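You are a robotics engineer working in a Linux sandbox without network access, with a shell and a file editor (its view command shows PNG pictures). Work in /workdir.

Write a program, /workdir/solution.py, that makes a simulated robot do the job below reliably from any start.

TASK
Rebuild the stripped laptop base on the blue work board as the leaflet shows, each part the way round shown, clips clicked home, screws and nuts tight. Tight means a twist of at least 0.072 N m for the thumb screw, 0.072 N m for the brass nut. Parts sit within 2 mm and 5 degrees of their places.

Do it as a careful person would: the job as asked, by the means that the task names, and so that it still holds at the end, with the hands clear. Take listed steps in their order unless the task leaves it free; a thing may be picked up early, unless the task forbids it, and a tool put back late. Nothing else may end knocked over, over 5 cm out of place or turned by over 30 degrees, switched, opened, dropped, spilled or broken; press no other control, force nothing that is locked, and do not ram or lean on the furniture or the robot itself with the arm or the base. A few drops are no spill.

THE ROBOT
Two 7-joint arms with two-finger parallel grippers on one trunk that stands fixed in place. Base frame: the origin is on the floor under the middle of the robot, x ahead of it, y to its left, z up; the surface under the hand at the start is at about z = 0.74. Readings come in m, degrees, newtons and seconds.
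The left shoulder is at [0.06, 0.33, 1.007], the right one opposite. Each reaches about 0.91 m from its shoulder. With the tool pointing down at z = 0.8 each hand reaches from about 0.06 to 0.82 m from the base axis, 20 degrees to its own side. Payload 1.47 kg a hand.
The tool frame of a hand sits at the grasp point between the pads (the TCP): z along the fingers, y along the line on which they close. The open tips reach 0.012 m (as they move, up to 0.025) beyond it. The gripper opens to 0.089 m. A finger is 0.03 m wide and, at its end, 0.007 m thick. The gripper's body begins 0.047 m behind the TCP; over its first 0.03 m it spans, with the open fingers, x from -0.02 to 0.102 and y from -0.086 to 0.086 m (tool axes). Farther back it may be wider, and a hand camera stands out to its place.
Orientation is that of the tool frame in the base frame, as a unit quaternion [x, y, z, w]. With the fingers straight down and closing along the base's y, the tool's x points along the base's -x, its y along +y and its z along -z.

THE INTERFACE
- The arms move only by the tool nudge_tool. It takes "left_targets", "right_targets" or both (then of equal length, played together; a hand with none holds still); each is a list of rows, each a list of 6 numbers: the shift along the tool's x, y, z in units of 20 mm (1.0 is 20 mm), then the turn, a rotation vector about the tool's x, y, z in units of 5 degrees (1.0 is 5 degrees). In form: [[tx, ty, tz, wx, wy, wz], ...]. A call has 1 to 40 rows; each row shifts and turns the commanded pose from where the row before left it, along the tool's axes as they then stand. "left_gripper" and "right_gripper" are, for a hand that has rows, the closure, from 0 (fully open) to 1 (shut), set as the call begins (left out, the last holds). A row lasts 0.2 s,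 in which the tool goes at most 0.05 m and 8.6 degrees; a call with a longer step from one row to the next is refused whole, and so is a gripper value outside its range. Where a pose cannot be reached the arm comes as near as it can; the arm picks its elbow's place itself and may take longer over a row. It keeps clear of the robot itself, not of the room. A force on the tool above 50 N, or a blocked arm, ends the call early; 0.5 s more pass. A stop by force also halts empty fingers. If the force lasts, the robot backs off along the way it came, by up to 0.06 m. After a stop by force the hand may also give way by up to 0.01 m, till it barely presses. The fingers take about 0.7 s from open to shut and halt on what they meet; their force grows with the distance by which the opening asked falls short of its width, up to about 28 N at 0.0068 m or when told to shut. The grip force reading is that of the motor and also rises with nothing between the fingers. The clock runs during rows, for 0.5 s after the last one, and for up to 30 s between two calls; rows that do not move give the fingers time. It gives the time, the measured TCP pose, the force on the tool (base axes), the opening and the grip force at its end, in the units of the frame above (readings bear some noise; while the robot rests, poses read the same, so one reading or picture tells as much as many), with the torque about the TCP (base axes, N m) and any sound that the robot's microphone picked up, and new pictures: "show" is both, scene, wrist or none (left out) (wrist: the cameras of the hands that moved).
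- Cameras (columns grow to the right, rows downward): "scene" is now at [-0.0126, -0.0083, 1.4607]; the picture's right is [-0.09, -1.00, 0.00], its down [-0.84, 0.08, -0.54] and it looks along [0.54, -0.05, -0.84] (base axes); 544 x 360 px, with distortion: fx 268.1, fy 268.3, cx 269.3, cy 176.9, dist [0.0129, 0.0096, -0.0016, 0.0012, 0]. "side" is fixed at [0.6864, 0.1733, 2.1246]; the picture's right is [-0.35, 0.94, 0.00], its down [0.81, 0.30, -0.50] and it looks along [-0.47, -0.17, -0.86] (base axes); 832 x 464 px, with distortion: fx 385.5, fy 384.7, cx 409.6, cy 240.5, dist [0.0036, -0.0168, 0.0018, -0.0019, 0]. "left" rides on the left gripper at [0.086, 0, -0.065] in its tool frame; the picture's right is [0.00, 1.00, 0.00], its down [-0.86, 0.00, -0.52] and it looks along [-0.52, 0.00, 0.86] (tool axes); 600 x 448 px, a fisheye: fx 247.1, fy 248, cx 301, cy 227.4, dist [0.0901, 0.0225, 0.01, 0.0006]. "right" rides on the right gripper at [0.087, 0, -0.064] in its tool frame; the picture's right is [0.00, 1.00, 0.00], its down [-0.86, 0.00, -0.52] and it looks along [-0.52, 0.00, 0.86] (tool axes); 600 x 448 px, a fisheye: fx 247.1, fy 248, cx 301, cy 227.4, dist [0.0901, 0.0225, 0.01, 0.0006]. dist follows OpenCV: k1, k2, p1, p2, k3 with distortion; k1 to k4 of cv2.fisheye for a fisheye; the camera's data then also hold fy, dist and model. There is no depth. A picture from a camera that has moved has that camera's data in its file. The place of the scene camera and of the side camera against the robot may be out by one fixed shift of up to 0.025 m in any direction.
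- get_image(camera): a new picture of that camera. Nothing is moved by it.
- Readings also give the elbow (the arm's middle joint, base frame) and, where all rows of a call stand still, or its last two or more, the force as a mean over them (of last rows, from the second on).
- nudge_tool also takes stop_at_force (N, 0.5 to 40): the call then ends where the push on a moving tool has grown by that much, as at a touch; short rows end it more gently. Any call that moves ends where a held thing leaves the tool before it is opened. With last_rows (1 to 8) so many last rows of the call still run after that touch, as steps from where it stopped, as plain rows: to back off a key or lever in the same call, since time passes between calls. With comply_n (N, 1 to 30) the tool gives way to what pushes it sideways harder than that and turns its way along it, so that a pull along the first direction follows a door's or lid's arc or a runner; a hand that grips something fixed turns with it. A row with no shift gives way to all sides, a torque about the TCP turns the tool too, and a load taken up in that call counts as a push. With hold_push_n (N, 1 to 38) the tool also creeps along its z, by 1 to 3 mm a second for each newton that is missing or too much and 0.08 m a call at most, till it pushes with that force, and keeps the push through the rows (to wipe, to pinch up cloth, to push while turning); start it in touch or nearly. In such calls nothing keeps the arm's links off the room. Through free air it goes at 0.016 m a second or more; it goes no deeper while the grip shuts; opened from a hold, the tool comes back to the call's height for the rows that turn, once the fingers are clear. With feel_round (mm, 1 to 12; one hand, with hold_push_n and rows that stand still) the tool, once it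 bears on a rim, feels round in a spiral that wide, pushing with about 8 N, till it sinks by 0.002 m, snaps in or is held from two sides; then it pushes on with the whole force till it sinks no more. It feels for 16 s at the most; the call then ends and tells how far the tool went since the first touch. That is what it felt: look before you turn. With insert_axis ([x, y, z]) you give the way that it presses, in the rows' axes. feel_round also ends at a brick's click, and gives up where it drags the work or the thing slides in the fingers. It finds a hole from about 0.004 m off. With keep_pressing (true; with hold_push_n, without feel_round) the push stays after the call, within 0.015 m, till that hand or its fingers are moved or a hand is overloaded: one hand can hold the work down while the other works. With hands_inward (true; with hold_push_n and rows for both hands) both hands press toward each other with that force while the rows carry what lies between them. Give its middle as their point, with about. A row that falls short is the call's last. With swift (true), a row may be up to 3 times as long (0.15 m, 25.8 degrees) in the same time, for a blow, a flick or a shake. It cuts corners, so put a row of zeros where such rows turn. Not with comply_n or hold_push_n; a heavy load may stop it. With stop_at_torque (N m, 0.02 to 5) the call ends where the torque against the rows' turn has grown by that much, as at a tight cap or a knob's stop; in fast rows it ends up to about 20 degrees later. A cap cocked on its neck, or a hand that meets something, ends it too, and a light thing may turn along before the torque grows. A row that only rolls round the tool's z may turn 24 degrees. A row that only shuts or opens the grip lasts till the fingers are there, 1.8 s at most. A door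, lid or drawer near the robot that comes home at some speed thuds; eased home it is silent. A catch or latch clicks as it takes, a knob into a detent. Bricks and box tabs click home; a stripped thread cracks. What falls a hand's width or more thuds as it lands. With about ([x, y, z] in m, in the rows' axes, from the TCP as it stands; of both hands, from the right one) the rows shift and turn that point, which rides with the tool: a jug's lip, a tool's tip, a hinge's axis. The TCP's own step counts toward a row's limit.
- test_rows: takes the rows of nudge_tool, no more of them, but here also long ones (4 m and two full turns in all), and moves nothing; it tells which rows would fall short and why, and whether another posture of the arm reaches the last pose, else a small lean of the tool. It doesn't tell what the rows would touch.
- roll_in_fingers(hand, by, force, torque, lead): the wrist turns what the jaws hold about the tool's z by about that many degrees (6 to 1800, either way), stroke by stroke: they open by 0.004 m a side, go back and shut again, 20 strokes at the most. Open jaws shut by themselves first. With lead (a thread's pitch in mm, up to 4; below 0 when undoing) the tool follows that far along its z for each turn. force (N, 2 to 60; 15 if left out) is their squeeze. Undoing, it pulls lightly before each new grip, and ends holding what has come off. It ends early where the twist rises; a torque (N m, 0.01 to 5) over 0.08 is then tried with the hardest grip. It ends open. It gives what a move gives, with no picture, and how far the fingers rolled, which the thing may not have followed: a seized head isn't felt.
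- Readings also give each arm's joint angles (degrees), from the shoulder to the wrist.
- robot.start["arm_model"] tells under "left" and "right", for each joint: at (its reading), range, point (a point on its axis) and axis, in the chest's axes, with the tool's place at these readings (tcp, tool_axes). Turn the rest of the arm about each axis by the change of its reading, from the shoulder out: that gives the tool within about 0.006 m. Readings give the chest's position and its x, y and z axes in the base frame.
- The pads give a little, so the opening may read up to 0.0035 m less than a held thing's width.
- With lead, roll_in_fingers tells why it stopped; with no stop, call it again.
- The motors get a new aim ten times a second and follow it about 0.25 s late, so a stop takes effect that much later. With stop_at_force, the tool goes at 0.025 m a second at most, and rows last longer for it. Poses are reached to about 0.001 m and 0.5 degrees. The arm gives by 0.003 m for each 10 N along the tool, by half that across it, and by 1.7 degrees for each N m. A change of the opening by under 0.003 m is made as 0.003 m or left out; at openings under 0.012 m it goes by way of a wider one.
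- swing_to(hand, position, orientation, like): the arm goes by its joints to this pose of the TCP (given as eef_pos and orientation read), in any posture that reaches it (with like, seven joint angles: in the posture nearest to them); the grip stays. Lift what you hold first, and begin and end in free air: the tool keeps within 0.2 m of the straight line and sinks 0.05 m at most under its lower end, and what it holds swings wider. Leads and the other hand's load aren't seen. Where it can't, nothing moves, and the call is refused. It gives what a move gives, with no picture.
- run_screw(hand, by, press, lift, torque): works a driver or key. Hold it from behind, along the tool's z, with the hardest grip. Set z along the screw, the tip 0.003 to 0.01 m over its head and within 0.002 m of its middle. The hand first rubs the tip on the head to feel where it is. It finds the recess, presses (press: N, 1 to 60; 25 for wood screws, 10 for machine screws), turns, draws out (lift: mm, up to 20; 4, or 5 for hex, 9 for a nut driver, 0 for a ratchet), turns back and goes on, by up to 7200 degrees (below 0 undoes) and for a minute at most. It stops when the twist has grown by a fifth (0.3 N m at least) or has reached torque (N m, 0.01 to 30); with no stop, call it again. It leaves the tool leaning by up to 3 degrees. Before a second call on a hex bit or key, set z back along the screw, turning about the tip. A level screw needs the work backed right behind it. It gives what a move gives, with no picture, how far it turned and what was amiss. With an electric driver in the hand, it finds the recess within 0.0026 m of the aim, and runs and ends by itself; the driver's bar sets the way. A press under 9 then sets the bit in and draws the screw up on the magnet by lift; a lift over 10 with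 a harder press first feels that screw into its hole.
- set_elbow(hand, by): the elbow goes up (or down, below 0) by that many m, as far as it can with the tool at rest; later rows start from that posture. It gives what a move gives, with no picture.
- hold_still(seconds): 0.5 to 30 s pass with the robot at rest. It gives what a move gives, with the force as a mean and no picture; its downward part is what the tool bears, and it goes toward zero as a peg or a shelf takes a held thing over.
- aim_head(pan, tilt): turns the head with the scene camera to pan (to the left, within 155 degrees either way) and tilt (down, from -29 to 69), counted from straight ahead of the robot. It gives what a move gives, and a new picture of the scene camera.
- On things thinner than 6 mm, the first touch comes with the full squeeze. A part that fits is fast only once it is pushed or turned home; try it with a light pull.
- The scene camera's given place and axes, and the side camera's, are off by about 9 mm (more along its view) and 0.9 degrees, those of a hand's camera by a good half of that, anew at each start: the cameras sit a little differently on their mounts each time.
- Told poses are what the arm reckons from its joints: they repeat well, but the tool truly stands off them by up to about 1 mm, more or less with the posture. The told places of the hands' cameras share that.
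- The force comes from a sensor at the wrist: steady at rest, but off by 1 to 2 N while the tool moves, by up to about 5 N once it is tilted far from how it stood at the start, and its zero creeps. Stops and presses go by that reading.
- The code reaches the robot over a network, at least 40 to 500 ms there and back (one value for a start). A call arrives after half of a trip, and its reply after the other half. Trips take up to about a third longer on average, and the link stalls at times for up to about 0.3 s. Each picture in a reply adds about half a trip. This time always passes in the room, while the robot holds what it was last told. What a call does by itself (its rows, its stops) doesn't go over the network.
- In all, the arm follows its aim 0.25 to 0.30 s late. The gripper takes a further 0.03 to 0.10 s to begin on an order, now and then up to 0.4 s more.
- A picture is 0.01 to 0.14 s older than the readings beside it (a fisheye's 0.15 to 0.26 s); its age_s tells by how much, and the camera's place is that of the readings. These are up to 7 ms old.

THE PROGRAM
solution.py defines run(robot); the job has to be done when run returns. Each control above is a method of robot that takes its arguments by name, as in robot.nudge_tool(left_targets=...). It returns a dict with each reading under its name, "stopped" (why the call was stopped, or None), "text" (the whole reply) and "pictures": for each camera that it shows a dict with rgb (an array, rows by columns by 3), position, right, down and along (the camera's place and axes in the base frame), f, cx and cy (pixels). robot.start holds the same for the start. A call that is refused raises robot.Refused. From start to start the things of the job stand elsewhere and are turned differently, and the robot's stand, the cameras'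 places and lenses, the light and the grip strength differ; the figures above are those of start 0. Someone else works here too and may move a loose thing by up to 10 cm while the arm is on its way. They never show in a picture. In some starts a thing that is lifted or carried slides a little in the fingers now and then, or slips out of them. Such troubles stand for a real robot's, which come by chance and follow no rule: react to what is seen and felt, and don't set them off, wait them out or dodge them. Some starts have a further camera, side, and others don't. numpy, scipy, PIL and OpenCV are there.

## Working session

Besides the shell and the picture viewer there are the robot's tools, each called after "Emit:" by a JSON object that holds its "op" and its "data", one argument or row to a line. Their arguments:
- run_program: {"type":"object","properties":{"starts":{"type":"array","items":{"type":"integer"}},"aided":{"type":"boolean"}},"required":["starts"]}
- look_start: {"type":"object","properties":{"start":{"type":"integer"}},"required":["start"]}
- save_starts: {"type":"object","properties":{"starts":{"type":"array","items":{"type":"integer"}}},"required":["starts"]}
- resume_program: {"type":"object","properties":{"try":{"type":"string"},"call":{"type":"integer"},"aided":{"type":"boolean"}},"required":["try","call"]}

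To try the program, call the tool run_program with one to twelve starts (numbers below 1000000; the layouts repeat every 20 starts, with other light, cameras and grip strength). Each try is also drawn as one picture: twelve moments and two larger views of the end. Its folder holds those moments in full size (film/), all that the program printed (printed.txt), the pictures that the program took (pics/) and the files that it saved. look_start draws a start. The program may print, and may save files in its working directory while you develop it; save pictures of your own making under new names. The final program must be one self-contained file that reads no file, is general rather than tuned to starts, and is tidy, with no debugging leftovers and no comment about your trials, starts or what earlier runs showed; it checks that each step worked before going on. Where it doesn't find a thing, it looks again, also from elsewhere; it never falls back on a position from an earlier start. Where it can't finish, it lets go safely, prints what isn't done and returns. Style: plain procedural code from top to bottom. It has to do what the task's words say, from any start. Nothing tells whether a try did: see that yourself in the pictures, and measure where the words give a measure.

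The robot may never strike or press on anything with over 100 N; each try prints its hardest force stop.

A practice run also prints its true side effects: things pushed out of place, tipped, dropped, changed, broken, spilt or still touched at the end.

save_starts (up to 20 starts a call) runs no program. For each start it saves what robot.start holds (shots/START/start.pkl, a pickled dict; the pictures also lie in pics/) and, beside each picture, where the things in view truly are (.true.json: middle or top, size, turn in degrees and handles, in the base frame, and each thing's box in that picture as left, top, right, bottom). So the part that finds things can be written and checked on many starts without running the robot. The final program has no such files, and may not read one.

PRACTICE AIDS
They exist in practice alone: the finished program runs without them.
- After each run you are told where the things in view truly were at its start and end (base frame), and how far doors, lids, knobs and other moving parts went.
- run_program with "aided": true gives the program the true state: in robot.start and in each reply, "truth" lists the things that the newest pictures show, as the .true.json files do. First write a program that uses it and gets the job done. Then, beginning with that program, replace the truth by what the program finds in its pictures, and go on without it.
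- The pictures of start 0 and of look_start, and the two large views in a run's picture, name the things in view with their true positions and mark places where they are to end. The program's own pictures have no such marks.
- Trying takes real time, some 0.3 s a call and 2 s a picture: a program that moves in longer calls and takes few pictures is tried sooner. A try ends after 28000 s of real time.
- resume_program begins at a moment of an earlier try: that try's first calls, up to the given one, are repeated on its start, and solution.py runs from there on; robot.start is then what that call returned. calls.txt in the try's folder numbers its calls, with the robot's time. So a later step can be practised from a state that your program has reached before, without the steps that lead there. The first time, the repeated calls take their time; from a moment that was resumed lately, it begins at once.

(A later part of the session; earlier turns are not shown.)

```bash
cd /workdir/dev; cat p4_robot.py; cat z_run.py; cat mk.sh build.sh mkrun.py
```

```text
# ---------------------------------------------------------------- moving the hands

HANDS = ("left", "right")
DOWN = np.diag([-1.0, 1.0, -1.0, 1.0])
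FULL_GAP = 88.8
REACH = 712.0

world = {}


def ask(control, **arguments):
    """Makes a call and keeps its readings. A call that is refused counts as stopped."""
    try:
        reply = getattr(world["robot"], control)(**arguments)
    except world["robot"].Refused as refusal:
        reply = {**world["robot"].hold_still(seconds=0.5), "stopped": "refused", "text": f"stopped: {refusal}"}
    world["readings"].update(reply)
    world["snapped"] |= bool(re.search("heard:.*(snap|click)", reply["text"]))
    world["slipped"] |= "left the tool" in reply["text"]
    world["aims"].pop(arguments.get("hand"), None)
    return reply


def side_of(hand):
    return 1 if hand == "left" else -1


def other_hand(hand):
    return HANDS[1 - HANDS.index(hand)]


def reading(hand, name):
    return np.array(world["readings"][f"{hand}_{name}"], float)


def tool_pose(hand):
    pose = shift(*1000 * reading(hand, "eef_pos"))
    pose[:3, :3] = Rotation.from_quat(reading(hand, "orientation")).as_matrix()
    return pose


def gap_of(hand):
    return 1000 * float(reading(hand, "finger_gap"))


def tip_length(gap):
    """How far the fingertips reach beyond the tool's point; they swing on an arc as they close."""
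    return math.sqrt(54.5 ** 2 - (gap / 2 - 8.5) ** 2) - 29


def fingers(gap, margin=0.0):
    """The two fingers as solids in the tool's frame: pad, backing and link."""
    solids = []
    for half_width, inner, outer, behind, length in ((15, 0, 7, 0, 40), (11, 7, 14, 17, 43), (20, 3, 48, 45, 50)):
        end = tip_length(gap) - behind + margin
        for side in (1, -1):
            y0, y1 = sorted([side * (gap / 2 + inner - margin), side * (gap / 2 + outer + margin)])
            solids.append(box(-half_width - margin, half_width + margin, y0, y1, end - length, end, "black"))
    return solids


def from_shoulder(hand, point):
    """Distance and bearing of a point from a hand's shoulder, seen from above."""
    x, y = np.array(point[:2]) - 1000 * np.array(world["readings"]["arm_model"][hand]["point"][0][:2])
    return math.hypot(x, y), math.degrees(math.atan2(y, x))


def wrist_angle(hand, pose):
    """The turn of the wrist that a pose needs, from 0 to 360; the wrist cannot pass from one end to the other."""
    return (yaw_of(pose @ DOWN) - from_shoulder(hand, pose[:3, 3])[1]) % 360


def present_wrist_angle(hand):
    joint = reading(hand, "joint angles")[6]
    by_joint = 180 + side_of(hand) * joint
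    return by_joint + wrap(wrist_angle(hand, tool_pose(hand)) - by_joint)


def upright(hand, point, wrist):
    """The tool pointing down at a point, with the wrist at the given angle."""
    return shift(*point) @ turn("z", wrist + from_shoulder(hand, point)[1]) @ DOWN


def aim_of(hand):
    """The pose that the motors aim at. Rows count from it, and the tool stands within a millimetre of it."""
    return world["aims"].get(hand, tool_pose(hand))


def aim_after(hand, poses, text):
    """Where the motors aim after a call that was to go through these poses."""
    tool, aim = tool_pose(hand), poses[-1]
    if "row's line" in text:
        row = min(int(re.search(r"stopped in row (\d+)", text)[1]), len(poses) - 1)
        way = unit((poses[row] - poses[row - 1])[:3, 3])
        aim = shift(*way * (way @ (tool - poses[row])[:3, 3])) @ poses[row]
        return aim if close(aim, tool, 2, 2) else tool
    if "stopped" in text or "out of reach" in text:
        return tool
    if np.linalg.norm(reading(hand, "force")) > 3 or not close(poses[-3:][0], aim, 10, 4):
        return aim if close(aim, tool, 6, 4) else tool
    off = inverse(aim) @ tool
    return aim @ shift(*0.25 * off[:3, 3]) @ spin(0.25 * rotation_of(off)) if close(aim, tool, 1.4, 1.5) else tool


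def play(poses, **options):
    """One call: each hand goes from its aim, the first of its poses, through the others, one row for each."""
    for hand, mine in poses.items():
        steps = [inverse(before) @ after for before, after in zip(mine, mine[1:])]
        options[f"{hand}_targets"] = [np.round(np.r_[step[:3, 3] / 20, rotation_of(step) / 5], 6).tolist() for step in steps]
    reply = ask("nudge_tool", **options)
    for hand, mine in poses.items():
        world["aims"][hand] = tool_pose(hand) if "hold_push_n" in options else aim_after(hand, mine, reply["text"])
    return reply


def poses_through(hand, stops, stride):
    """Poses a row apart that lead from a hand's aim through the given stops, turning the way that its wrist allows."""
    poses, wrist = [aim_of(hand)], present_wrist_angle(hand)
    for stop in stops:
        start = poses[-1]
        yaws = [yaw_of(pose @ DOWN) for pose in (start, stop)]
        leans = [rotation_of(turn("z", -yaw) @ pose @ DOWN) for yaw, pose in zip(yaws, (start, stop))]
        sweep = from_shoulder(hand, stop[:3, 3])[1] - from_shoulder(hand, start[:3, 3])[1]
        twist = wrap(yaws[1] - yaws[0])
        if abs(wrist + twist - sweep - 180) > max(192, abs(wrist - 180) + 8):
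            twist -= math.copysign(360, wrist + twist - sweep - 180)
        wrist += twist - sweep
        way = stop[:3, 3] - start[:3, 3]
        count = math.ceil(max(np.linalg.norm(way) / stride, math.hypot(twist, np.linalg.norm(leans[1] - leans[0])) / 8.2, 1))
        for share in np.arange(1, count + 1) / count:
            poses.append(shift(*start[:3, 3] + share * way) @ turn("z", yaws[0] + share * twist)
                         @ spin(leans[0] + share * (leans[1] - leans[0])) @ DOWN)
    return poses


def closure(gap):
    return float(np.clip(1 - gap / FULL_GAP, 0, 1))


def move(paths, gaps=None, stride=45.0, rest=0, **options):
    """Takes each hand through its list of stops, then rests for some rows. Returns the last reply."""
    poses = {hand: poses_through(hand, stops, stride) for hand, stops in paths.items()}
    count = max(len(mine) for mine in poses.values()) + rest
    poses = {hand: mine + mine[-1:] * (count - len(mine)) for hand, mine in poses.items()}
    options.update({f"{hand}_gripper": closure(gap) for hand, gap in (gaps or {}).items()})
    for first in range(0, count - 1, 40):
        reply = play({hand: mine[first:first + 41] for hand, mine in poses.items()}, **options)
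        if reply["stopped"] or "out of reach" in reply["text"]:
            break
    return reply


def stay(hand, rows, **options):
    return play({hand: [aim_of(hand)] * (rows + 1)}, **options)


def set_gap(hand, gap):
    return stay(hand, 1, **{f"{hand}_gripper": closure(gap)})


def advance(hand, pose, force, stride=2.0):
    """Goes toward a pose till it meets a force. Returns how far short of the pose it ended."""
    move({hand: [pose]}, stride=stride, stop_at_force=force)
    return float((pose[:3, 3] - tool_pose(hand)[:3, 3]) @ pose[:3, 2])


def withdraw(hand, distance, rest=0):
    move({hand: [aim_of(hand) @ shift(0, 0, -distance)]}, stride=8, rest=rest)


def pushed(hand, pose, depth):
    """The aim that presses straight down from a pose; under load the arm also gives outward, away from its shoulder."""
    outward = turn("z", from_shoulder(hand, pose[:3, 3])[1])[:3, 0]
    return shift(*-depth * (0.5 * outward + [0, 0, 1])) @ pose


def roll(hand, point, wrist, gap, offset=0, **options):
    """Sets the fingers, then turns the upright tool about a point, offset from it along its x, till the wrist stands at an angle."""
    first = present_wrist_angle(hand)
    angles = np.linspace(first, wrist, 2 + int(abs(wrist - first) / (8 if offset else 23)))
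    poses = [upright(hand, point, angle) @ shift(offset, 0, 0) for angle in angles]
    return play({hand: [aim_of(hand)] * 2 + poses}, **{f"{hand}_gripper": closure(gap)}, **options)


def flipped(hand):
    """Whether the tool points down with the wrist turned over, which leaves it little room to turn."""
    return tilt_of(tool_pose(hand) @ DOWN) < 10 and abs(reading(hand, "joint angles")[4]) > 75


def wound_up(hand):
    """Whether an empty hand points down with the shoulder's joints turned far against each other, near their ends."""
    joints = reading(hand, "joint angles")
    return tilt_of(tool_pose(hand) @ DOWN) < 10 and reading(hand, "grasp_force") < 5 and max(abs(joints[0] - 10), abs(joints[2])) > 100


def swing(hand, pose, like=None):
    """Goes by the joints to a pose in free air, by default with the elbow above the line from shoulder to hand. Tells whether it could."""
    side = side_of(hand)
    like = like or [-side * from_shoulder(hand, pose[:3, 3])[1], 5, 0, 110, 0, 65, side * (wrist_angle(hand, pose) - 180)]
    orientation = Rotation.from_matrix(pose[:3, :3]).as_quat().tolist()
    return ask("swing_to", hand=hand, position=(pose[:3, 3] / 1000).tolist(), orientation=orientation, like=like)["stopped"] != "refused"


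def run(robot):
    world.update(robot=robot, readings=dict(robot.start), mounts={}, rays={}, aims={}, failed=[], upset=False, snapped=False, slipped=False)
    steps = list(STEPS)
    if take_stock():
        while steps and do_step(steps[0]):
            steps.pop(0)
    if "board" in world:
        for hand in HANDS:
            park(hand)
    print("Not done: " + ", ".join(step[0] for step in steps) if steps else "All parts are fitted.")
cd /workdir/dev; cat p1_geom.py p2_models.py p2b_colour.py p2c_tones.py p3_fit.py p4_robot.py p5_look.py p5b_fallen.py p6_calib.py p7_plan.py p8_about.py p9_handle.py > core.py
cd /workdir/dev; sh mk.sh; cat core.py devhead.py $1 > ../solution.py; python -c "import ast;ast.parse(open('../solution.py').read())"; python -m pyflakes ../solution.py 2>/dev/null
"""python mkrun.py 'plan dict or ALL' [states: L=path ...] -> e_run.py   (L f: fresh start with a saved stock)"""
import sys,pickle,zlib,base64
plans=sys.argv[1]; states={}; limit=int(sys.argv.pop(2))
if plans=='ALL': plans='{L: list(range(19)) for L in range(20)}'
for a in sys.argv[2:]:
    L,p=a.split('='); st=pickle.load(open('/workdir/runs/'+p,'rb'))
    st['dev']={k:st['dev'][k] for k in ('calls','pics')}
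    if 'stock' in p and L.endswith('f'): st['dev']={'calls':0,'pics':0}; st['fresh']=True; [t.update(misses=0,fumbles=0,fallen=False) for t in st['things']]; st['aims']={}
    states[int(L.rstrip('f'))]=base64.b64encode(zlib.compress(pickle.dumps(st))).decode()
open('/workdir/dev/e_run.py','w').write(f"""STATES={states!r}
LIMIT={limit}
PLANS={plans}
def run(robot):
    begin(robot)
    L = list(STATES)[0] if len(PLANS) == 1 and STATES else layout(robot)
    begin(robot, STATES.get(L)); world["layout"] = L
    try:
        if L not in STATES:
            if not take_stock(): print("NO STOCK"); return
            save_state("stock")
        elif world.pop("fresh", None):
            for hand in HANDS:
                pose = parking_pose(hand, 180 - 140 * side_of(hand), 200)
                if not swing(hand, pose): move({{hand: [pose]}})
        for i in PLANS[L]:
            if isinstance(i, str): exec(i); continue
            if isinstance(i, float): DEV["p"] = i; continue
            note("STEP", i, STEPS[i][0]); ok = do_step(STEPS[i]); save_state(i)
            if not ok: print("FAILED", i, STEPS[i][0]); note("FAILED", i)
            if not ok and i in (7, 10, 11): break
        for hand in HANDS: park(hand)
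        note("END")
    except Exception:
        traceback.print_exc()
""")
```

```bash
cd /workdir/dev; cat p8_about.py
```

```text
# ---------------------------------------------------------------- getting about

def within_reach(hand, pose, nearest=230):
    """The pose, moved to where the arm reaches with ease and keeps off the leaflet and the other arm's shoulder."""
    pose = pose.copy()
    pose[0, 3] = min(pose[0, 3], on_board(110, 0, 0)[0])
    for whose, least, most in ((other_hand(hand), 200, np.inf), (hand, nearest, 690)):
        distance, bearing = from_shoulder(whose, pose[:3, 3])
        pose[:2, 3] += (np.clip(distance, least, most) - distance) * turn("z", bearing)[:2, 0]
    return pose


def overlooking(hand, point, height, wrist=None):
    """A pose from which the hand's camera sees the surroundings of a point."""
    wrist = 180 - 140 * side_of(hand) if wrist is None else wrist
    return within_reach(hand, upright(hand, [*point[:2], level_of_board() + height], wrist) @ shift(-40, 0, 0), 290)


def raised(pose, height):
    return shift(0, 0, max(level_of_board() + height - pose[2, 3], 0)) @ pose


def clear_of_things(pose, gap, room):
    """The pose, raised till the fingertips have some room under them."""
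    points = carry(pose, finger_points(0, gap, 5))
    return shift(0, 0, max((heights_under(points, world["things"]) + room - points[:, 2]).max(), 0)) @ pose


def easy_wrist(hand):
    return float(np.clip(present_wrist_angle(hand), 60, 300))


def unwind(hand):
    """Goes up, and brings the arm into an easy posture."""
    move({hand: [raised(tool_pose(hand), 160)]})
    pose = within_reach(hand, upright(hand, tool_pose(hand)[:3, 3], easy_wrist(hand)), 350)
    if not swing(hand, pose):
        move({hand: [pose]})
        if flipped(hand) or not close(tool_pose(hand), pose, 5, 3):
            any(swing(hand, parking_pose(hand, wrist, 260)) for wrist in (180, 90, 270))


def skimming(pose, thing, plan):
    """Stops on the way to a pose, or to just above it, that keep a held thing low over what lies under it."""
    corners = corners_of(SHAPES[thing["name"]])
    bulk = itertools.product(*[np.linspace(low, high, 2 + int((high - low) / 10)) for low, high in zip(corners.min(0), corners.max(0))])
    load = np.r_[carry(plan["grip"], list(bulk)), finger_points(plan["width"], plan["width"], 0)]
    stops = poses_through(plan["hand"], [pose], 20)
    points = np.array([carry(stop, load) for stop in stops])
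    needs = (np.maximum(highest_near(points, all_but(thing), 8), level_of_board() + 9) + 7 - points[..., 2]).max(1)
    apart = np.abs(np.arange(len(stops))[:, None] - np.arange(len(stops)))
    lifts = (needs - 8 * np.maximum(apart - 1, 0)).max(1)
    return [shift(0, 0, max(lift, 0)) @ stop for lift, stop in zip(lifts, stops)]


def overhead(hand, pose, height):
    """Stops that lead up, across and down to a pose."""
    now = aim_of(hand)
    stops = [] if close(shift(0, 0, pose[2, 3] - now[2, 3]) @ now, pose, 15, 15) else [raised(now, height), raised(pose, height)]
    return [stop for stop, end in zip(stops, (now, pose)) if stop[2, 3] > end[2, 3] + 1] + [pose]


def travel(hand, pose, gap=None, rest=2, height=85, load=None):
    """Goes to a pose, empty or with a load; if the arm's posture is in the way, it takes a better one and tries again."""
    for attempt in range(2):
        if attempt or wound_up(hand) or flipped(hand):
            note("UNWIND", attempt, inverse(pose) @ tool_pose(hand), reading(hand, "joint angles"))
            unwind(hand)
        stops = skimming(pose, *load) if load else overhead(hand, pose, height)
        reply = move({hand: stops}, None if gap is None else {hand: gap}, 25 if load else 45, rest)
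        if close(tool_pose(hand), stops[-1], 5, 3) and not flipped(hand) or "left the tool" in reply["text"]:
            break


def parking_pose(hand, wrist, height=150):
    return upright(hand, [400, 520 * side_of(hand), level_of_board() + height], wrist)


def park(hand):
    pose = parking_pose(hand, easy_wrist(hand))
    if math.dist(tool_pose(hand)[:3, 3], pose[:3, 3]) > 60:
        travel(hand, pose, rest=0)


# ---------------------------------------------------------------- learning where everything is

def find_base(views):
    sightings = [s for view in views for s in find("base", [view], (500, 0), (250, 400), 745, 3)]
    return max((s for s in sightings if s["rating"] > 1.5), key=rating_of, default=None)


def locate_base():
    """Finds the base in the first pictures, or else from higher up and farther back. Tells whether it did."""
    pictures = world["robot"].start["pictures"]
    base = find_base([make_view(hand, pictures[hand]) for hand in HANDS])
    for x, y in ((400, 150), (330, 200), (470, 130)):
        if base is None:
            move({hand: [shift(x, y * side_of(hand), 1040) @ DOWN] for hand in HANDS}, rest=2)
            base = find_base([look(hand) for hand in HANDS])
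    if base is not None:
        note("base", base["pose"], base["rating"])
        base.update(pose=laid_flat("base", base["pose"]), fitted=True)
        world.update(base=base, things=[base], board={"name": "board", "pose": base["pose"]})
    return base is not None


def survey_middle(hand):
    views = []
    for x, y in ((-150, 70 * side_of(hand)), (-20, 0)):
        travel(hand, overlooking(hand, on_board(x, y, 0), 145), FULL_GAP)
        views.append(look(hand))
    return views


def survey_ends():
    """Pictures of both ends of the board, taken with both hands at once."""
    views = []
    for x, y in ((-160, 400), (-160, 240), (-50, 240), (50, 240), (50, 400), (-50, 400)):
        move({hand: [overlooking(hand, on_board(x, y * side_of(hand), 0), 145)] for hand in HANDS}, dict.fromkeys(HANDS, FULL_GAP), rest=1)
        views += [look(hand) for hand in HANDS]
    return views


def calibrate(hand):
    """Looks at the bare base from many sides and touches its floor, to learn how the hand's camera sits.

    Returns two wide views of the base's surroundings, or None if the pictures don't agree."""
    views = survey_middle(hand)
    sightings = find("base", views[-1:], on_board(0, 0, 0)[:2], (30, 30), level_of_board(), 1) or [world["base"]]
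    base = fit(SHAPES["base"], laid_flat("base", sightings[0]["pose"]), views, [9, 9, 9, 0.1, 0.1, 2], (12, 6, 3, 2))[0]
    for wrist in (140, 55, -30):
        move({hand: [upright(hand, carry(base, [-20, -55, 60]), 180 - side_of(hand) * wrist)]}, {hand: 0}, rest=2)
        views.append(look(hand))
    mount, base, agreement = solve_mount(views, base)
    note("mount", hand, mount[:3, 3], base, agreement)
    if agreement < 0.3:
        return None
    pose = tool_pose(hand)
    pose[:2, 3] = carry(base, [-20, -55, 0])[:2]
    advance(hand, pose @ shift(0, 0, 60), 4)
    rise = tool_pose(hand)[2, 3] - tip_length(0) + 0.3 - carry(base, [-20, -55, 0])[2]
    world["mounts"][hand] = shift(0, 0, -rise) @ mount
    world["base"]["pose"] = world["board"]["pose"] = shift(0, 0, rise) @ base
    note("calibrated", hand, rise, world["base"]["pose"])
    travel(hand, parking_pose(hand, 180 - 140 * side_of(hand)), rest=0)
    return [remounted(view, world["mounts"][hand]) for view in views[:2]]


def doubt(name, pose):
    """How much speaks against a sighting: it is off the table or of a known thing, or a small thing would lie in another."""
    middle = middle_of(name, pose)
    x, y, _ = carry(inverse(world["board"]["pose"]), middle)
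    if not (-238 < x < 170 and abs(y) < 550):
        return 10
    if any(thing["name"] == name and math.dist(middle_of(name, thing["pose"]), middle) < 10 for thing in world["things"]):
        return 10
    points = middle + [(3, 0, 0), (-3, 0, 0), (0, 3, 0), (0, -3, 0)]
    loose = [thing for thing in world["things"] if thing["name"] not in (name, "support") and not thing.get("fitted")]
    return 1.5 * (name in SMALL and np.any(heights_under(points, loose) > max(middle[2], level_of_board() + 1)))


def search(name, views, count, centre, extent, heights):
    """The likeliest things of a kind within an extent of a centre, at about one of these heights over the board."""
    sightings = [s for height in heights for s in find(name, views, centre[:2], extent, level_of_board() + height, 2 + 3 * count)]
    for sighting in sightings:
        sighting.update(rating=sighting["rating"] - doubt(name, sighting["pose"]), misses=0, fumbles=0)
    found = []
    for _ in range(count):
        best = max(sightings, key=rating_of, default=None)
        if best and best["rating"] > (0.5 if name in GRIPS else 1.5):
            found.append(best)
            note("found", name, best["pose"], best["rating"])
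            for view in views:
                explain([best], view, 300)
            sightings = [s for s in sightings if s is not best and (
                math.dist(middle_of(name, s["pose"]), middle_of(name, best["pose"])) > 3 * SHAPES[name][0]["radius"]
                or suitability(name, s["pose"], best_views(name, s["pose"], views, 3)) > 0.3)]
    return found


def pad_under(thing):
    """The pad that a part lies on at first, and that stays behind as an obstacle."""
    corners = 0.7 * SHAPES[thing["name"]][0]["corners"]
    low, high = corners.min(0), corners.max(0)
    return {"name": "support", "pose": thing["pose"].copy(), "solids": [box(low[0], high[0], low[1], high[1], -20, -0.5, "pink")]}


def take_stock():
    """Finds the base, calibrates both hand cameras on it, and finds the parts. Tells whether it could."""
    if not locate_base():
        return False
    for hand in HANDS:
        pose = parking_pose(hand, 180 - 140 * side_of(hand), 200)
        if not swing(hand, pose):
            move({hand: [pose]})
    views = []
    for hand in HANDS:
        wide = calibrate(hand) or calibrate(hand)
        if wide is None:
            return False
        views += wide
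    views += survey_ends()
    for view in views:
        view.pop("usual", None)
    world["board"]["pose"] = fit(SHAPES["board"], world["board"]["pose"], views, [2, 2, 0.01, 0.01, 0.01, 0.5], (5, 3, 2, 1.5))[0]
    for view in views:
        explain([world["base"]], view, 3000)
    for name in ("mainboard", "battery", "drive", "fan", "heat sink", "foam", "memory", "port card", "switch card",
                 "processor", "radio card", "cell", "speaker", "nut", "jack", "sticker", "screw", "pad"):
        count = max(1, sum(step[0] == name for step in STEPS))
        found = search(name, views, count, on_board(-45, 0, 0), (190, 510), [RESTS.get(name, 0)])
        world["things"] += found + [pad_under(thing) for thing in found if name in RESTS]
    return True


def account_for(views, sought=None):
    """Marks the known things in the views: all of them, or those near a thing that is sought."""
    known = [other for other in all_but(sought) if other["name"] in SHAPES and (
        sought is None or math.dist(other["pose"][:2, 3], sought["pose"][:2, 3]) < 60 + SHAPES[other["name"]][0]["radius"])]
    for view in views:
        explain(known, view, 15)
    return views


def survey_round(point):
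    """Pictures of the surroundings of a point, taken with the nearer hand."""
    hand, views = min(HANDS, key=lambda hand: from_shoulder(hand, point)[0]), []
    park(other_hand(hand))
    for offset in ((-50, -60, 0), (-50, 60, 0), (50, 60, 0), (50, -60, 0)):
        travel(hand, overlooking(hand, point + offset, 125, easy_wrist(hand)), FULL_GAP)
        views.append(look(hand))
    return account_for(views)


def overview(hand):
    """A picture of the base and its surroundings from high above, always from the same place."""
    park(other_hand(hand))
    travel(hand, within_reach(hand, shift(*on_board(-40, 0, 172)) @ turn("z", 180) @ DOWN), FULL_GAP, 3)
    return look(hand)


def changed_places(name, before, after):
    """Points at which two overviews differ and the later one has a thing's colours, the clearest first."""
    grid = carry(world["board"]["pose"], np.mgrid[-220:150:1.25, -330:330:1.25, 0:1][..., 0].transpose(1, 2, 0))
    grid[..., 2] = highest_near(grid, built(), 2) + 2
    old, new = (cv2.GaussianBlur(sample(view["tones"], project(view, grid)), (0, 0), 0.8) for view in (before, after))
    beyond = np.maximum(new - cv2.dilate(old, np.ones((3, 3))), cv2.erode(old, np.ones((3, 3))) - new).clip(0)
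    changes = np.clip(np.linalg.norm(beyond / [0.08, 0.07, 0.04], axis=-1) - 0.7, 0, 1)
    changes *= np.max([likeness(new, colour) for colour in set(skin(name)[2]) - {COLOUR_NAMES.index("any")}], 0)
    changes *= in_sight(after, grid.reshape(-1, 3)).reshape(changes.shape)
    size = np.sort(np.ptp(skin(name)[0], axis=0))
    changes = cv2.GaussianBlur(changes, (0, 0), math.sqrt(size[1] * size[2]) / 4)
    for _ in range(3):
        place = grid.reshape(-1, 3)[changes.argmax()]
        note("change", place, changes.max())
        if changes.max() > 0.1:
            yield place
        changes[np.linalg.norm(grid - place, axis=-1) < 10 + 0.7 * size[2]] = 0


def look_for(name, point, before):
    """Yields sightings of a missing part: where the overview has changed, round a point, then ever farther off. The weak ones come last."""
    for place in changed_places(name, before, overview(before["camera"])):
        yield {"name": name, "pose": shift(*place - skin(name)[0].mean(0) * [1, 1, 0]), "rating": 2, "misses": 0, "fumbles": 0}
    centres, weak = [on_board(x, y, 0) for x in (-125, 35) for y in (-375, -125, 125, 375)], []
    for centre in [point] + sorted(centres, key=lambda centre: math.dist(centre, point)):
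        found = search(name, survey_round(centre), 2, centre, (125, 140), (0, 10))
        weak += [sighting for sighting in found if sighting["rating"] <= 2]
        yield from (sighting for sighting in found if sighting["rating"] > 2)
    yield from sorted(weak, key=rating_of, reverse=True)[:3]
```

```bash
cd /workdir/dev; cat lg.sh rg.sh; ls ../runs | tail -15; grep -n "def measure_by_rolling" -A22 devhead.py | cut -c1-220; grep -n "def note" -A25 devhead.py | cut -c1-200
```

```text
# lg.sh RUN STEP [max lines] [width] [extra exclude]
awk -v s="STEP $2 " 'index($0,s){p=1} p{print} p&&/STATE/{exit}' /workdir/runs/$1/log.txt | grep -v -E "examined|elbow|${5:-zzzz}" | sed -E 's/ +/ /g; s/\[ /[/g; s/ \]/]/g; s/^ //; s/nudge_tool //; s/hand out of reach, approached as far as the arm can/OOR/; s/\(1 is at the shoulder\)//; s/the commanded pose is.*//; s/tool went since the first touch/went/' | head -n ${3:-40} | cut -c1-${4:-170}
# rg.sh RUN FROM TO [width] [exclude]
grep -v -E "examined|elbow|!! .* stops so far: [0-9]+, the hardest at [0-9]+ N$|${5:-zzzz}" /workdir/runs/$1/log.txt | awk -v a="$2" -v b="$3" '$1>=a && $1<=b' | sed -E 's/ +/ /g; s/\[ /[/g; s/ \]/]/g; s/^ //; s/nudge_tool //; s/hand out of reach, approached as far as the arm can/OOR/; s/the commanded pose is.*//; s/stopped in row [0-9]+ \((left|right) hand\): //; s/\.0\b//g; s/127\.[0-9]/127/g' | cut -c1-${4:-140}
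016_start134
016_start135
016_start136
017_start140
017_start142
017_start144
017_start145
017_start147
017_start148
017_start149
017_start152
017_start154
017_start155
017_start156
017_start158
116:def measure_by_rolling(hand, point, height):
117-    if DEV.get("edge") and height < 6.6:
118-        point = set_round_head(hand, point - [0, 0, 0.5], 200, 19); roll(hand, point, 200, 19)
119-        for torque in (0.08, 0.12): ask("roll_in_fingers", hand=hand, by=120, force=25, torque=torque, lead=0.05)
120-        let_go_of_head(hand)
121-_tighten = tighten
122-def tighten(step, hand):
123-    if DEV.get("loose"): return True
124-    return _tighten(step, hand)
125-TRUE_NAMES = {'speaker':'laptop speaker','mainboard':'laptop mainboard'}
126-def true_place(name, pose):
127-    things = DEV.get("last") or []
128-    things = things["things"] if isinstance(things, dict) else things
129-    near = [t for t in things if name in t["name"] and "base" not in t["name"]]
130-    if not near: return ""
131-    t = min(near, key=lambda t: math.dist(np.array(t["centre"]) * 1000, pose[:3, 3]))
132-    o = OFFS[world["layout"]]
133-    return f"TRUE {np.array(t['centre']) * 1000 - [490 + o[0], -80 + o[1], 751]} yaw {t.get('yaw')} tilt {t.get('tilt')}"
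134-OFFS={0:(0,0),1:(-50,100),11:(-50,100),2:(100,50),3:(100,200),4:(-50,150),5:(50,150),8:(50,150),12:(50,150),6:(0,200),18:(0,200),7:(100,150),9:(50,50),10:(100,100),15:(100,100),17:(100,100),13:(-50,0),14:(50,100),16:
9:def note(*items):
10-    with open("log.txt", "a") as f: f.write(f"{DEV['calls']:4d} p{DEV['pics']:03d} {world['readings']['time']:6.1f} " + " ".join(show(x) for x in items) + "\n")
11-_ask = ask
12-def ask(control, **arguments):
13-    DEV["calls"] += 1
14-    if time.time() - DEV["t0"] > LIMIT: note("TIME LIMIT"); raise TimeoutError("dev time limit")
15-    reply = _ask(control, **arguments)
16-    with open("replies.txt", "a") as f: f.write(f"#{DEV['calls']} {control} { {k: (len(v) if 'targets' in k else v) for k, v in arguments.items()} }\n{reply['text']}\n")
17-    if "truth" in reply: DEV["truth"] = reply["truth"]
18-    odd = [l for l in reply["text"].splitlines() if not l.startswith(("time", "left_", "right_", "chest", "head pan", "left joints", "right joints", "taken")) and "as much as was asked" not in l an
19-    if odd and control != "get_image": note("   !!", control, " | ".join(odd)[:300])
20-    return reply
21-_look = look
22-def look(camera):
23-    view = _look(camera)
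24-    DEV["pics"] += 1
25-    keep = {k: v for k, v in view.items() if k not in ("picture", "tones", "usual")}
26-    keep["png"] = cv2.imencode(".png", view["picture"].astype(np.uint8))[1]
27-    keep["things"] = world.get("things"); keep["truth"] = DEV.pop("truth", None); DEV["last"] = keep["truth"]; keep["gap"] = gap_of(camera) if camera in HANDS else 0
28-    pickle.dump(keep, open(f"p{DEV['pics']:03d}.pkl", "wb"))
29-    return view
30-def save_state(tag):
31-    pickle.dump({**{k: v for k, v in world.items() if k not in ("robot", "rays", "readings")}, "dev": dict(DEV), "arm_model": world["readings"]["arm_model"]}, open(f"state_{tag}.pkl", "wb"))
32-    note("STATE", tag, "real", round(time.time() - DEV["t0"]))
33-def begin(robot, state=None):
34-    world.update(robot=robot, readings=dict(robot.start), mounts={}, rays={}, aims={}, failed=[], upset=False, snapped=False, slipped=False)
```

```bash
cd /workdir/dev; sh lg.sh 017_start140 9 90 170 | grep -v -e "plan" -e host | tail -60
```

```text
389 p120 844.6 stroke 49.82 [-0.05 0.52 -0.2] 12.30 [-0.1 1.6 0.3] [0.04 0.05 0.]
391 p120 853.8 stroke 49.95 [-0.15 0.12 -0.5] 12.00 [0.4 0.1 0.1] [0.01 0. -0.01]
393 p120 862.8 stroke 50.11 [-0.15 0.12 -0.5] 12.00 [1.1 0.5 -0.1] [0.01 0.06 0.]
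395 p120 866.1 sweep 9 181 271
397 p120 875.0 set stopped in row 10 (right hand): the force on the tool changed by as much as was asked; the commanded pose now lies on the row's line, as far along as t
398 p120 877.2 back 270.02 [0.8 0.4 0.3] [-0.05 0.08 0.]
399 p120 880.9 edge 90.30 [-0.16 -0.14 -0.36] 12.00 [1.5 2.2 0.1] [0.09 0.08 -0.02]
400 p120 884.5 back 269.95 [0. 1.1 0.9] [-0.02 0.06 -0.01]
401 p120 888.2 edge 90.27 [-0.46 -0.54 0.21] 12.00 [-1.9 1.4 0.1] [-0.04 0.1 0.]
402 p120 891.9 back 270.20 [0. 0.6 1.1] [-0.03 0.03 0.]
403 p120 895.5 edge 90.40 [-0.77 -0.43 -0.2] 12.00 [-3.6 0.8 0.6] [-0.04 0.18 0.]
404 p120 899.8 back 269.72 [0.5 0.1 0.2] [0.02 0.06 0.]
405 p120 903.5 edge 90.04 [-0.35 -0.38 -0.39] 12.00 [-2.5 -0.2 0.7] [-0.06 0.09 0.02]
406 p120 907.2 back 269.96 [0.6 0.3 0.2] [-0.03 0.07 0.01]
407 p120 910.8 edge 89.92 [-0.54 -0.49 -0.61] 12.00 [-1. 1.2 0.1] [0. 0.09 -0.02]
408 p120 914.5 back 270.33 [0.4 0.3 0.5] [0.03 0.09 -0.01]
409 p120 918.1 edge 90.47 [0.22 -0.41 0.21] 12.00 [-2.3 1.5 0.4] [0.07 0.17 -0.01]
410 p120 921.8 back 269.63 [0.7 0.5 0.5] [0.01 0.07 0.]
411 p120 925.4 edge 89.69 [-0.53 -0.63 -0.18] 12.00 [-0.7 -0.1 1.] [-0.02 0.05 -0.01]
412 p120 929.1 back 270.20 [0.5 0.4 0.] [0.02 0.08 -0.01]
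413 p120 932.7 edge 90.30 [-0.16 -0.14 -0.45] 12.00 [-2.8 -0.8 0.3] [-0.01 0.13 0.01]
414 p120 936.4 back 269.96 [0.4 0.3 0.2] [-0.02 0.03 0.]
415 p120 940.0 edge 90.29 [-0.36 -0.24 0.49] 12.00 [-2.4 -0.5 0.9] [-0.04 0.16 0.01]
416 p120 943.7 back 270.14 [0.8 0.1 0.4] [-0.01 0.1 0.]
417 p120 947.3 edge 90.17 [-0.35 -0.16 0.11] 12.00 [-0.6 -0.9 3.2] [-0.02 0.07 0.03]
418 p120 951.0 back 269.95 [0.1 0.6 0.1] [-0.01 0.06 0.]
419 p120 954.6 edge 90.40 [0.13 -0.13 -0.64] 12.00 [-1. 1.5 0.4] [0. 0.1 -0.02]
420 p120 958.5 back 269.76 [0.5 0.2 -0.1] [-0.02 0.04 0.01]
421 p120 962.1 edge 90.03 [-0.15 -0.38 0.19] 12.00 [-3. 0.5 1.8] [0.02 0.15 0.02]
422 p120 965.8 back 270.15 [0.6 1.2 0.8] [-0.03 0.08 -0.01]
423 p120 968.0 !! stopped in row 5 (right hand): the torque grew by the amount asked; 
423 p120 968.0 edge 16.01 [0.08 -0.2 0.15] 12.00 [0.7 0.5 0.3] [-0.04 0.05 -0.03]
424 p120 969.9 back 270.23 [0.5 0.3 0.3] [-0.04 0.06 0.]
425 p120 975.1 edge 89.92 [0.56 -0.09 0.07] 12.30 [1.4 1.7 0.4] [0.05 0.07 0.03]
426 p120 978.8 back 269.68 [0.5 0.5 0.2] [-0.05 0.05 0.01]
427 p120 981.4 !! stopped in row 6 (right hand): the torque grew by the amount asked; 
427 p120 981.4 edge 24.98 [0.07 0.02 -0.3] 12.30 [0.4 0.2 0.3] [-0.02 0.07 -0.01]
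428 p120 983.4 back 270.10 [0.6 0.4 0.1] [0.01 0.09 0.]
429 p120 988.6 edge 90.13 [0.65 -0.16 -0.11] 12.30 [1.2 1.2 0.2] [0.04 0.07 0.04]
430 p120 992.3 back 269.96 [0.5 0.3 0.1] [-0.04 0.06 0.01]
431 p120 997.2 edge 90.05 [1.15 0.32 -0.01] 12.30 [1.4 1.1 0.4] [-0.01 0.06 0.04]
432 p120 1001.0 back 270.14 [0.8 0.1 0.2] [-0.01 0.1 0.]
433 p120 1005.9 edge 90.12 [-0.15 -0.56 -0.27] 12.00 [-0.7 1.7 0.2] [0.04 0.13 0.01]
434 p120 1009.3 back 269.90 [0.5 1.1 0.1] [0. 0.04 0.]
435 p120 1014.6 edge 89.93 [0.56 0.01 -0.1] 12.00 [0. 1.8 0.2] [0.03 0.04 0.08]
436 p120 1018.2 back 270.02 [0.8 0.9 1.3] [-0.01 0.06 0.]
437 p120 1019.9 !! stopped in row 4 (right hand): the torque grew by the amount asked; 
437 p120 1019.9 edge 6.28 [-0.32 -0.06 -0.05] 12.00 [0.3 0.7 0.4] [-0.01 0.1 0.]
438 p120 1021.1 back 269.97 [0.8 0.7 0.4] [0. 0.09 0.01]
439 p120 1026.4 edge 90.01 [0.35 -0.38 0.07] 12.00 [1.1 0.2 0.6] [0.04 0.08 0.06]
440 p120 1030.0 back 270.33 [0.8 0. 0.3] [0. 0.11 0.]
441 p120 1031.9 !! stopped in row 4 (right hand): the torque grew by the amount asked; 
441 p120 1031.9 edge 11.01 [0.04 -0.76 -0.05] 12.30 [0. 0.1 0.2] [0.01 0.12 -0.02]
442 p120 1033.5 back 270.20 [0.6 0.3 0.2] [-0.04 0.07 0.01]
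443 p120 1035.1 !! stopped in row 4 (right hand): the torque grew by the amount asked; 
443 p120 1035.1 edge 6.38 [-0.34 0.04 0.1] 12.00 [0. -0.2 1.] [-0.05 0.08 -0.03]
444 p120 1036.6 back 270.24 [0.6 0.3 0.1] [0.02 0.09 0.]
445 p120 1038.4 !! stopped in row 5 (right hand): the torque grew by the amount asked; 
445 p120 1038.4 edge 10.74 [-0.19 0.46 0.13] 12.00 [-0.2 0.6 0.4] [-0.02 0.09 0.]
447 p120 1040.7 STATE 9 real 4700
```

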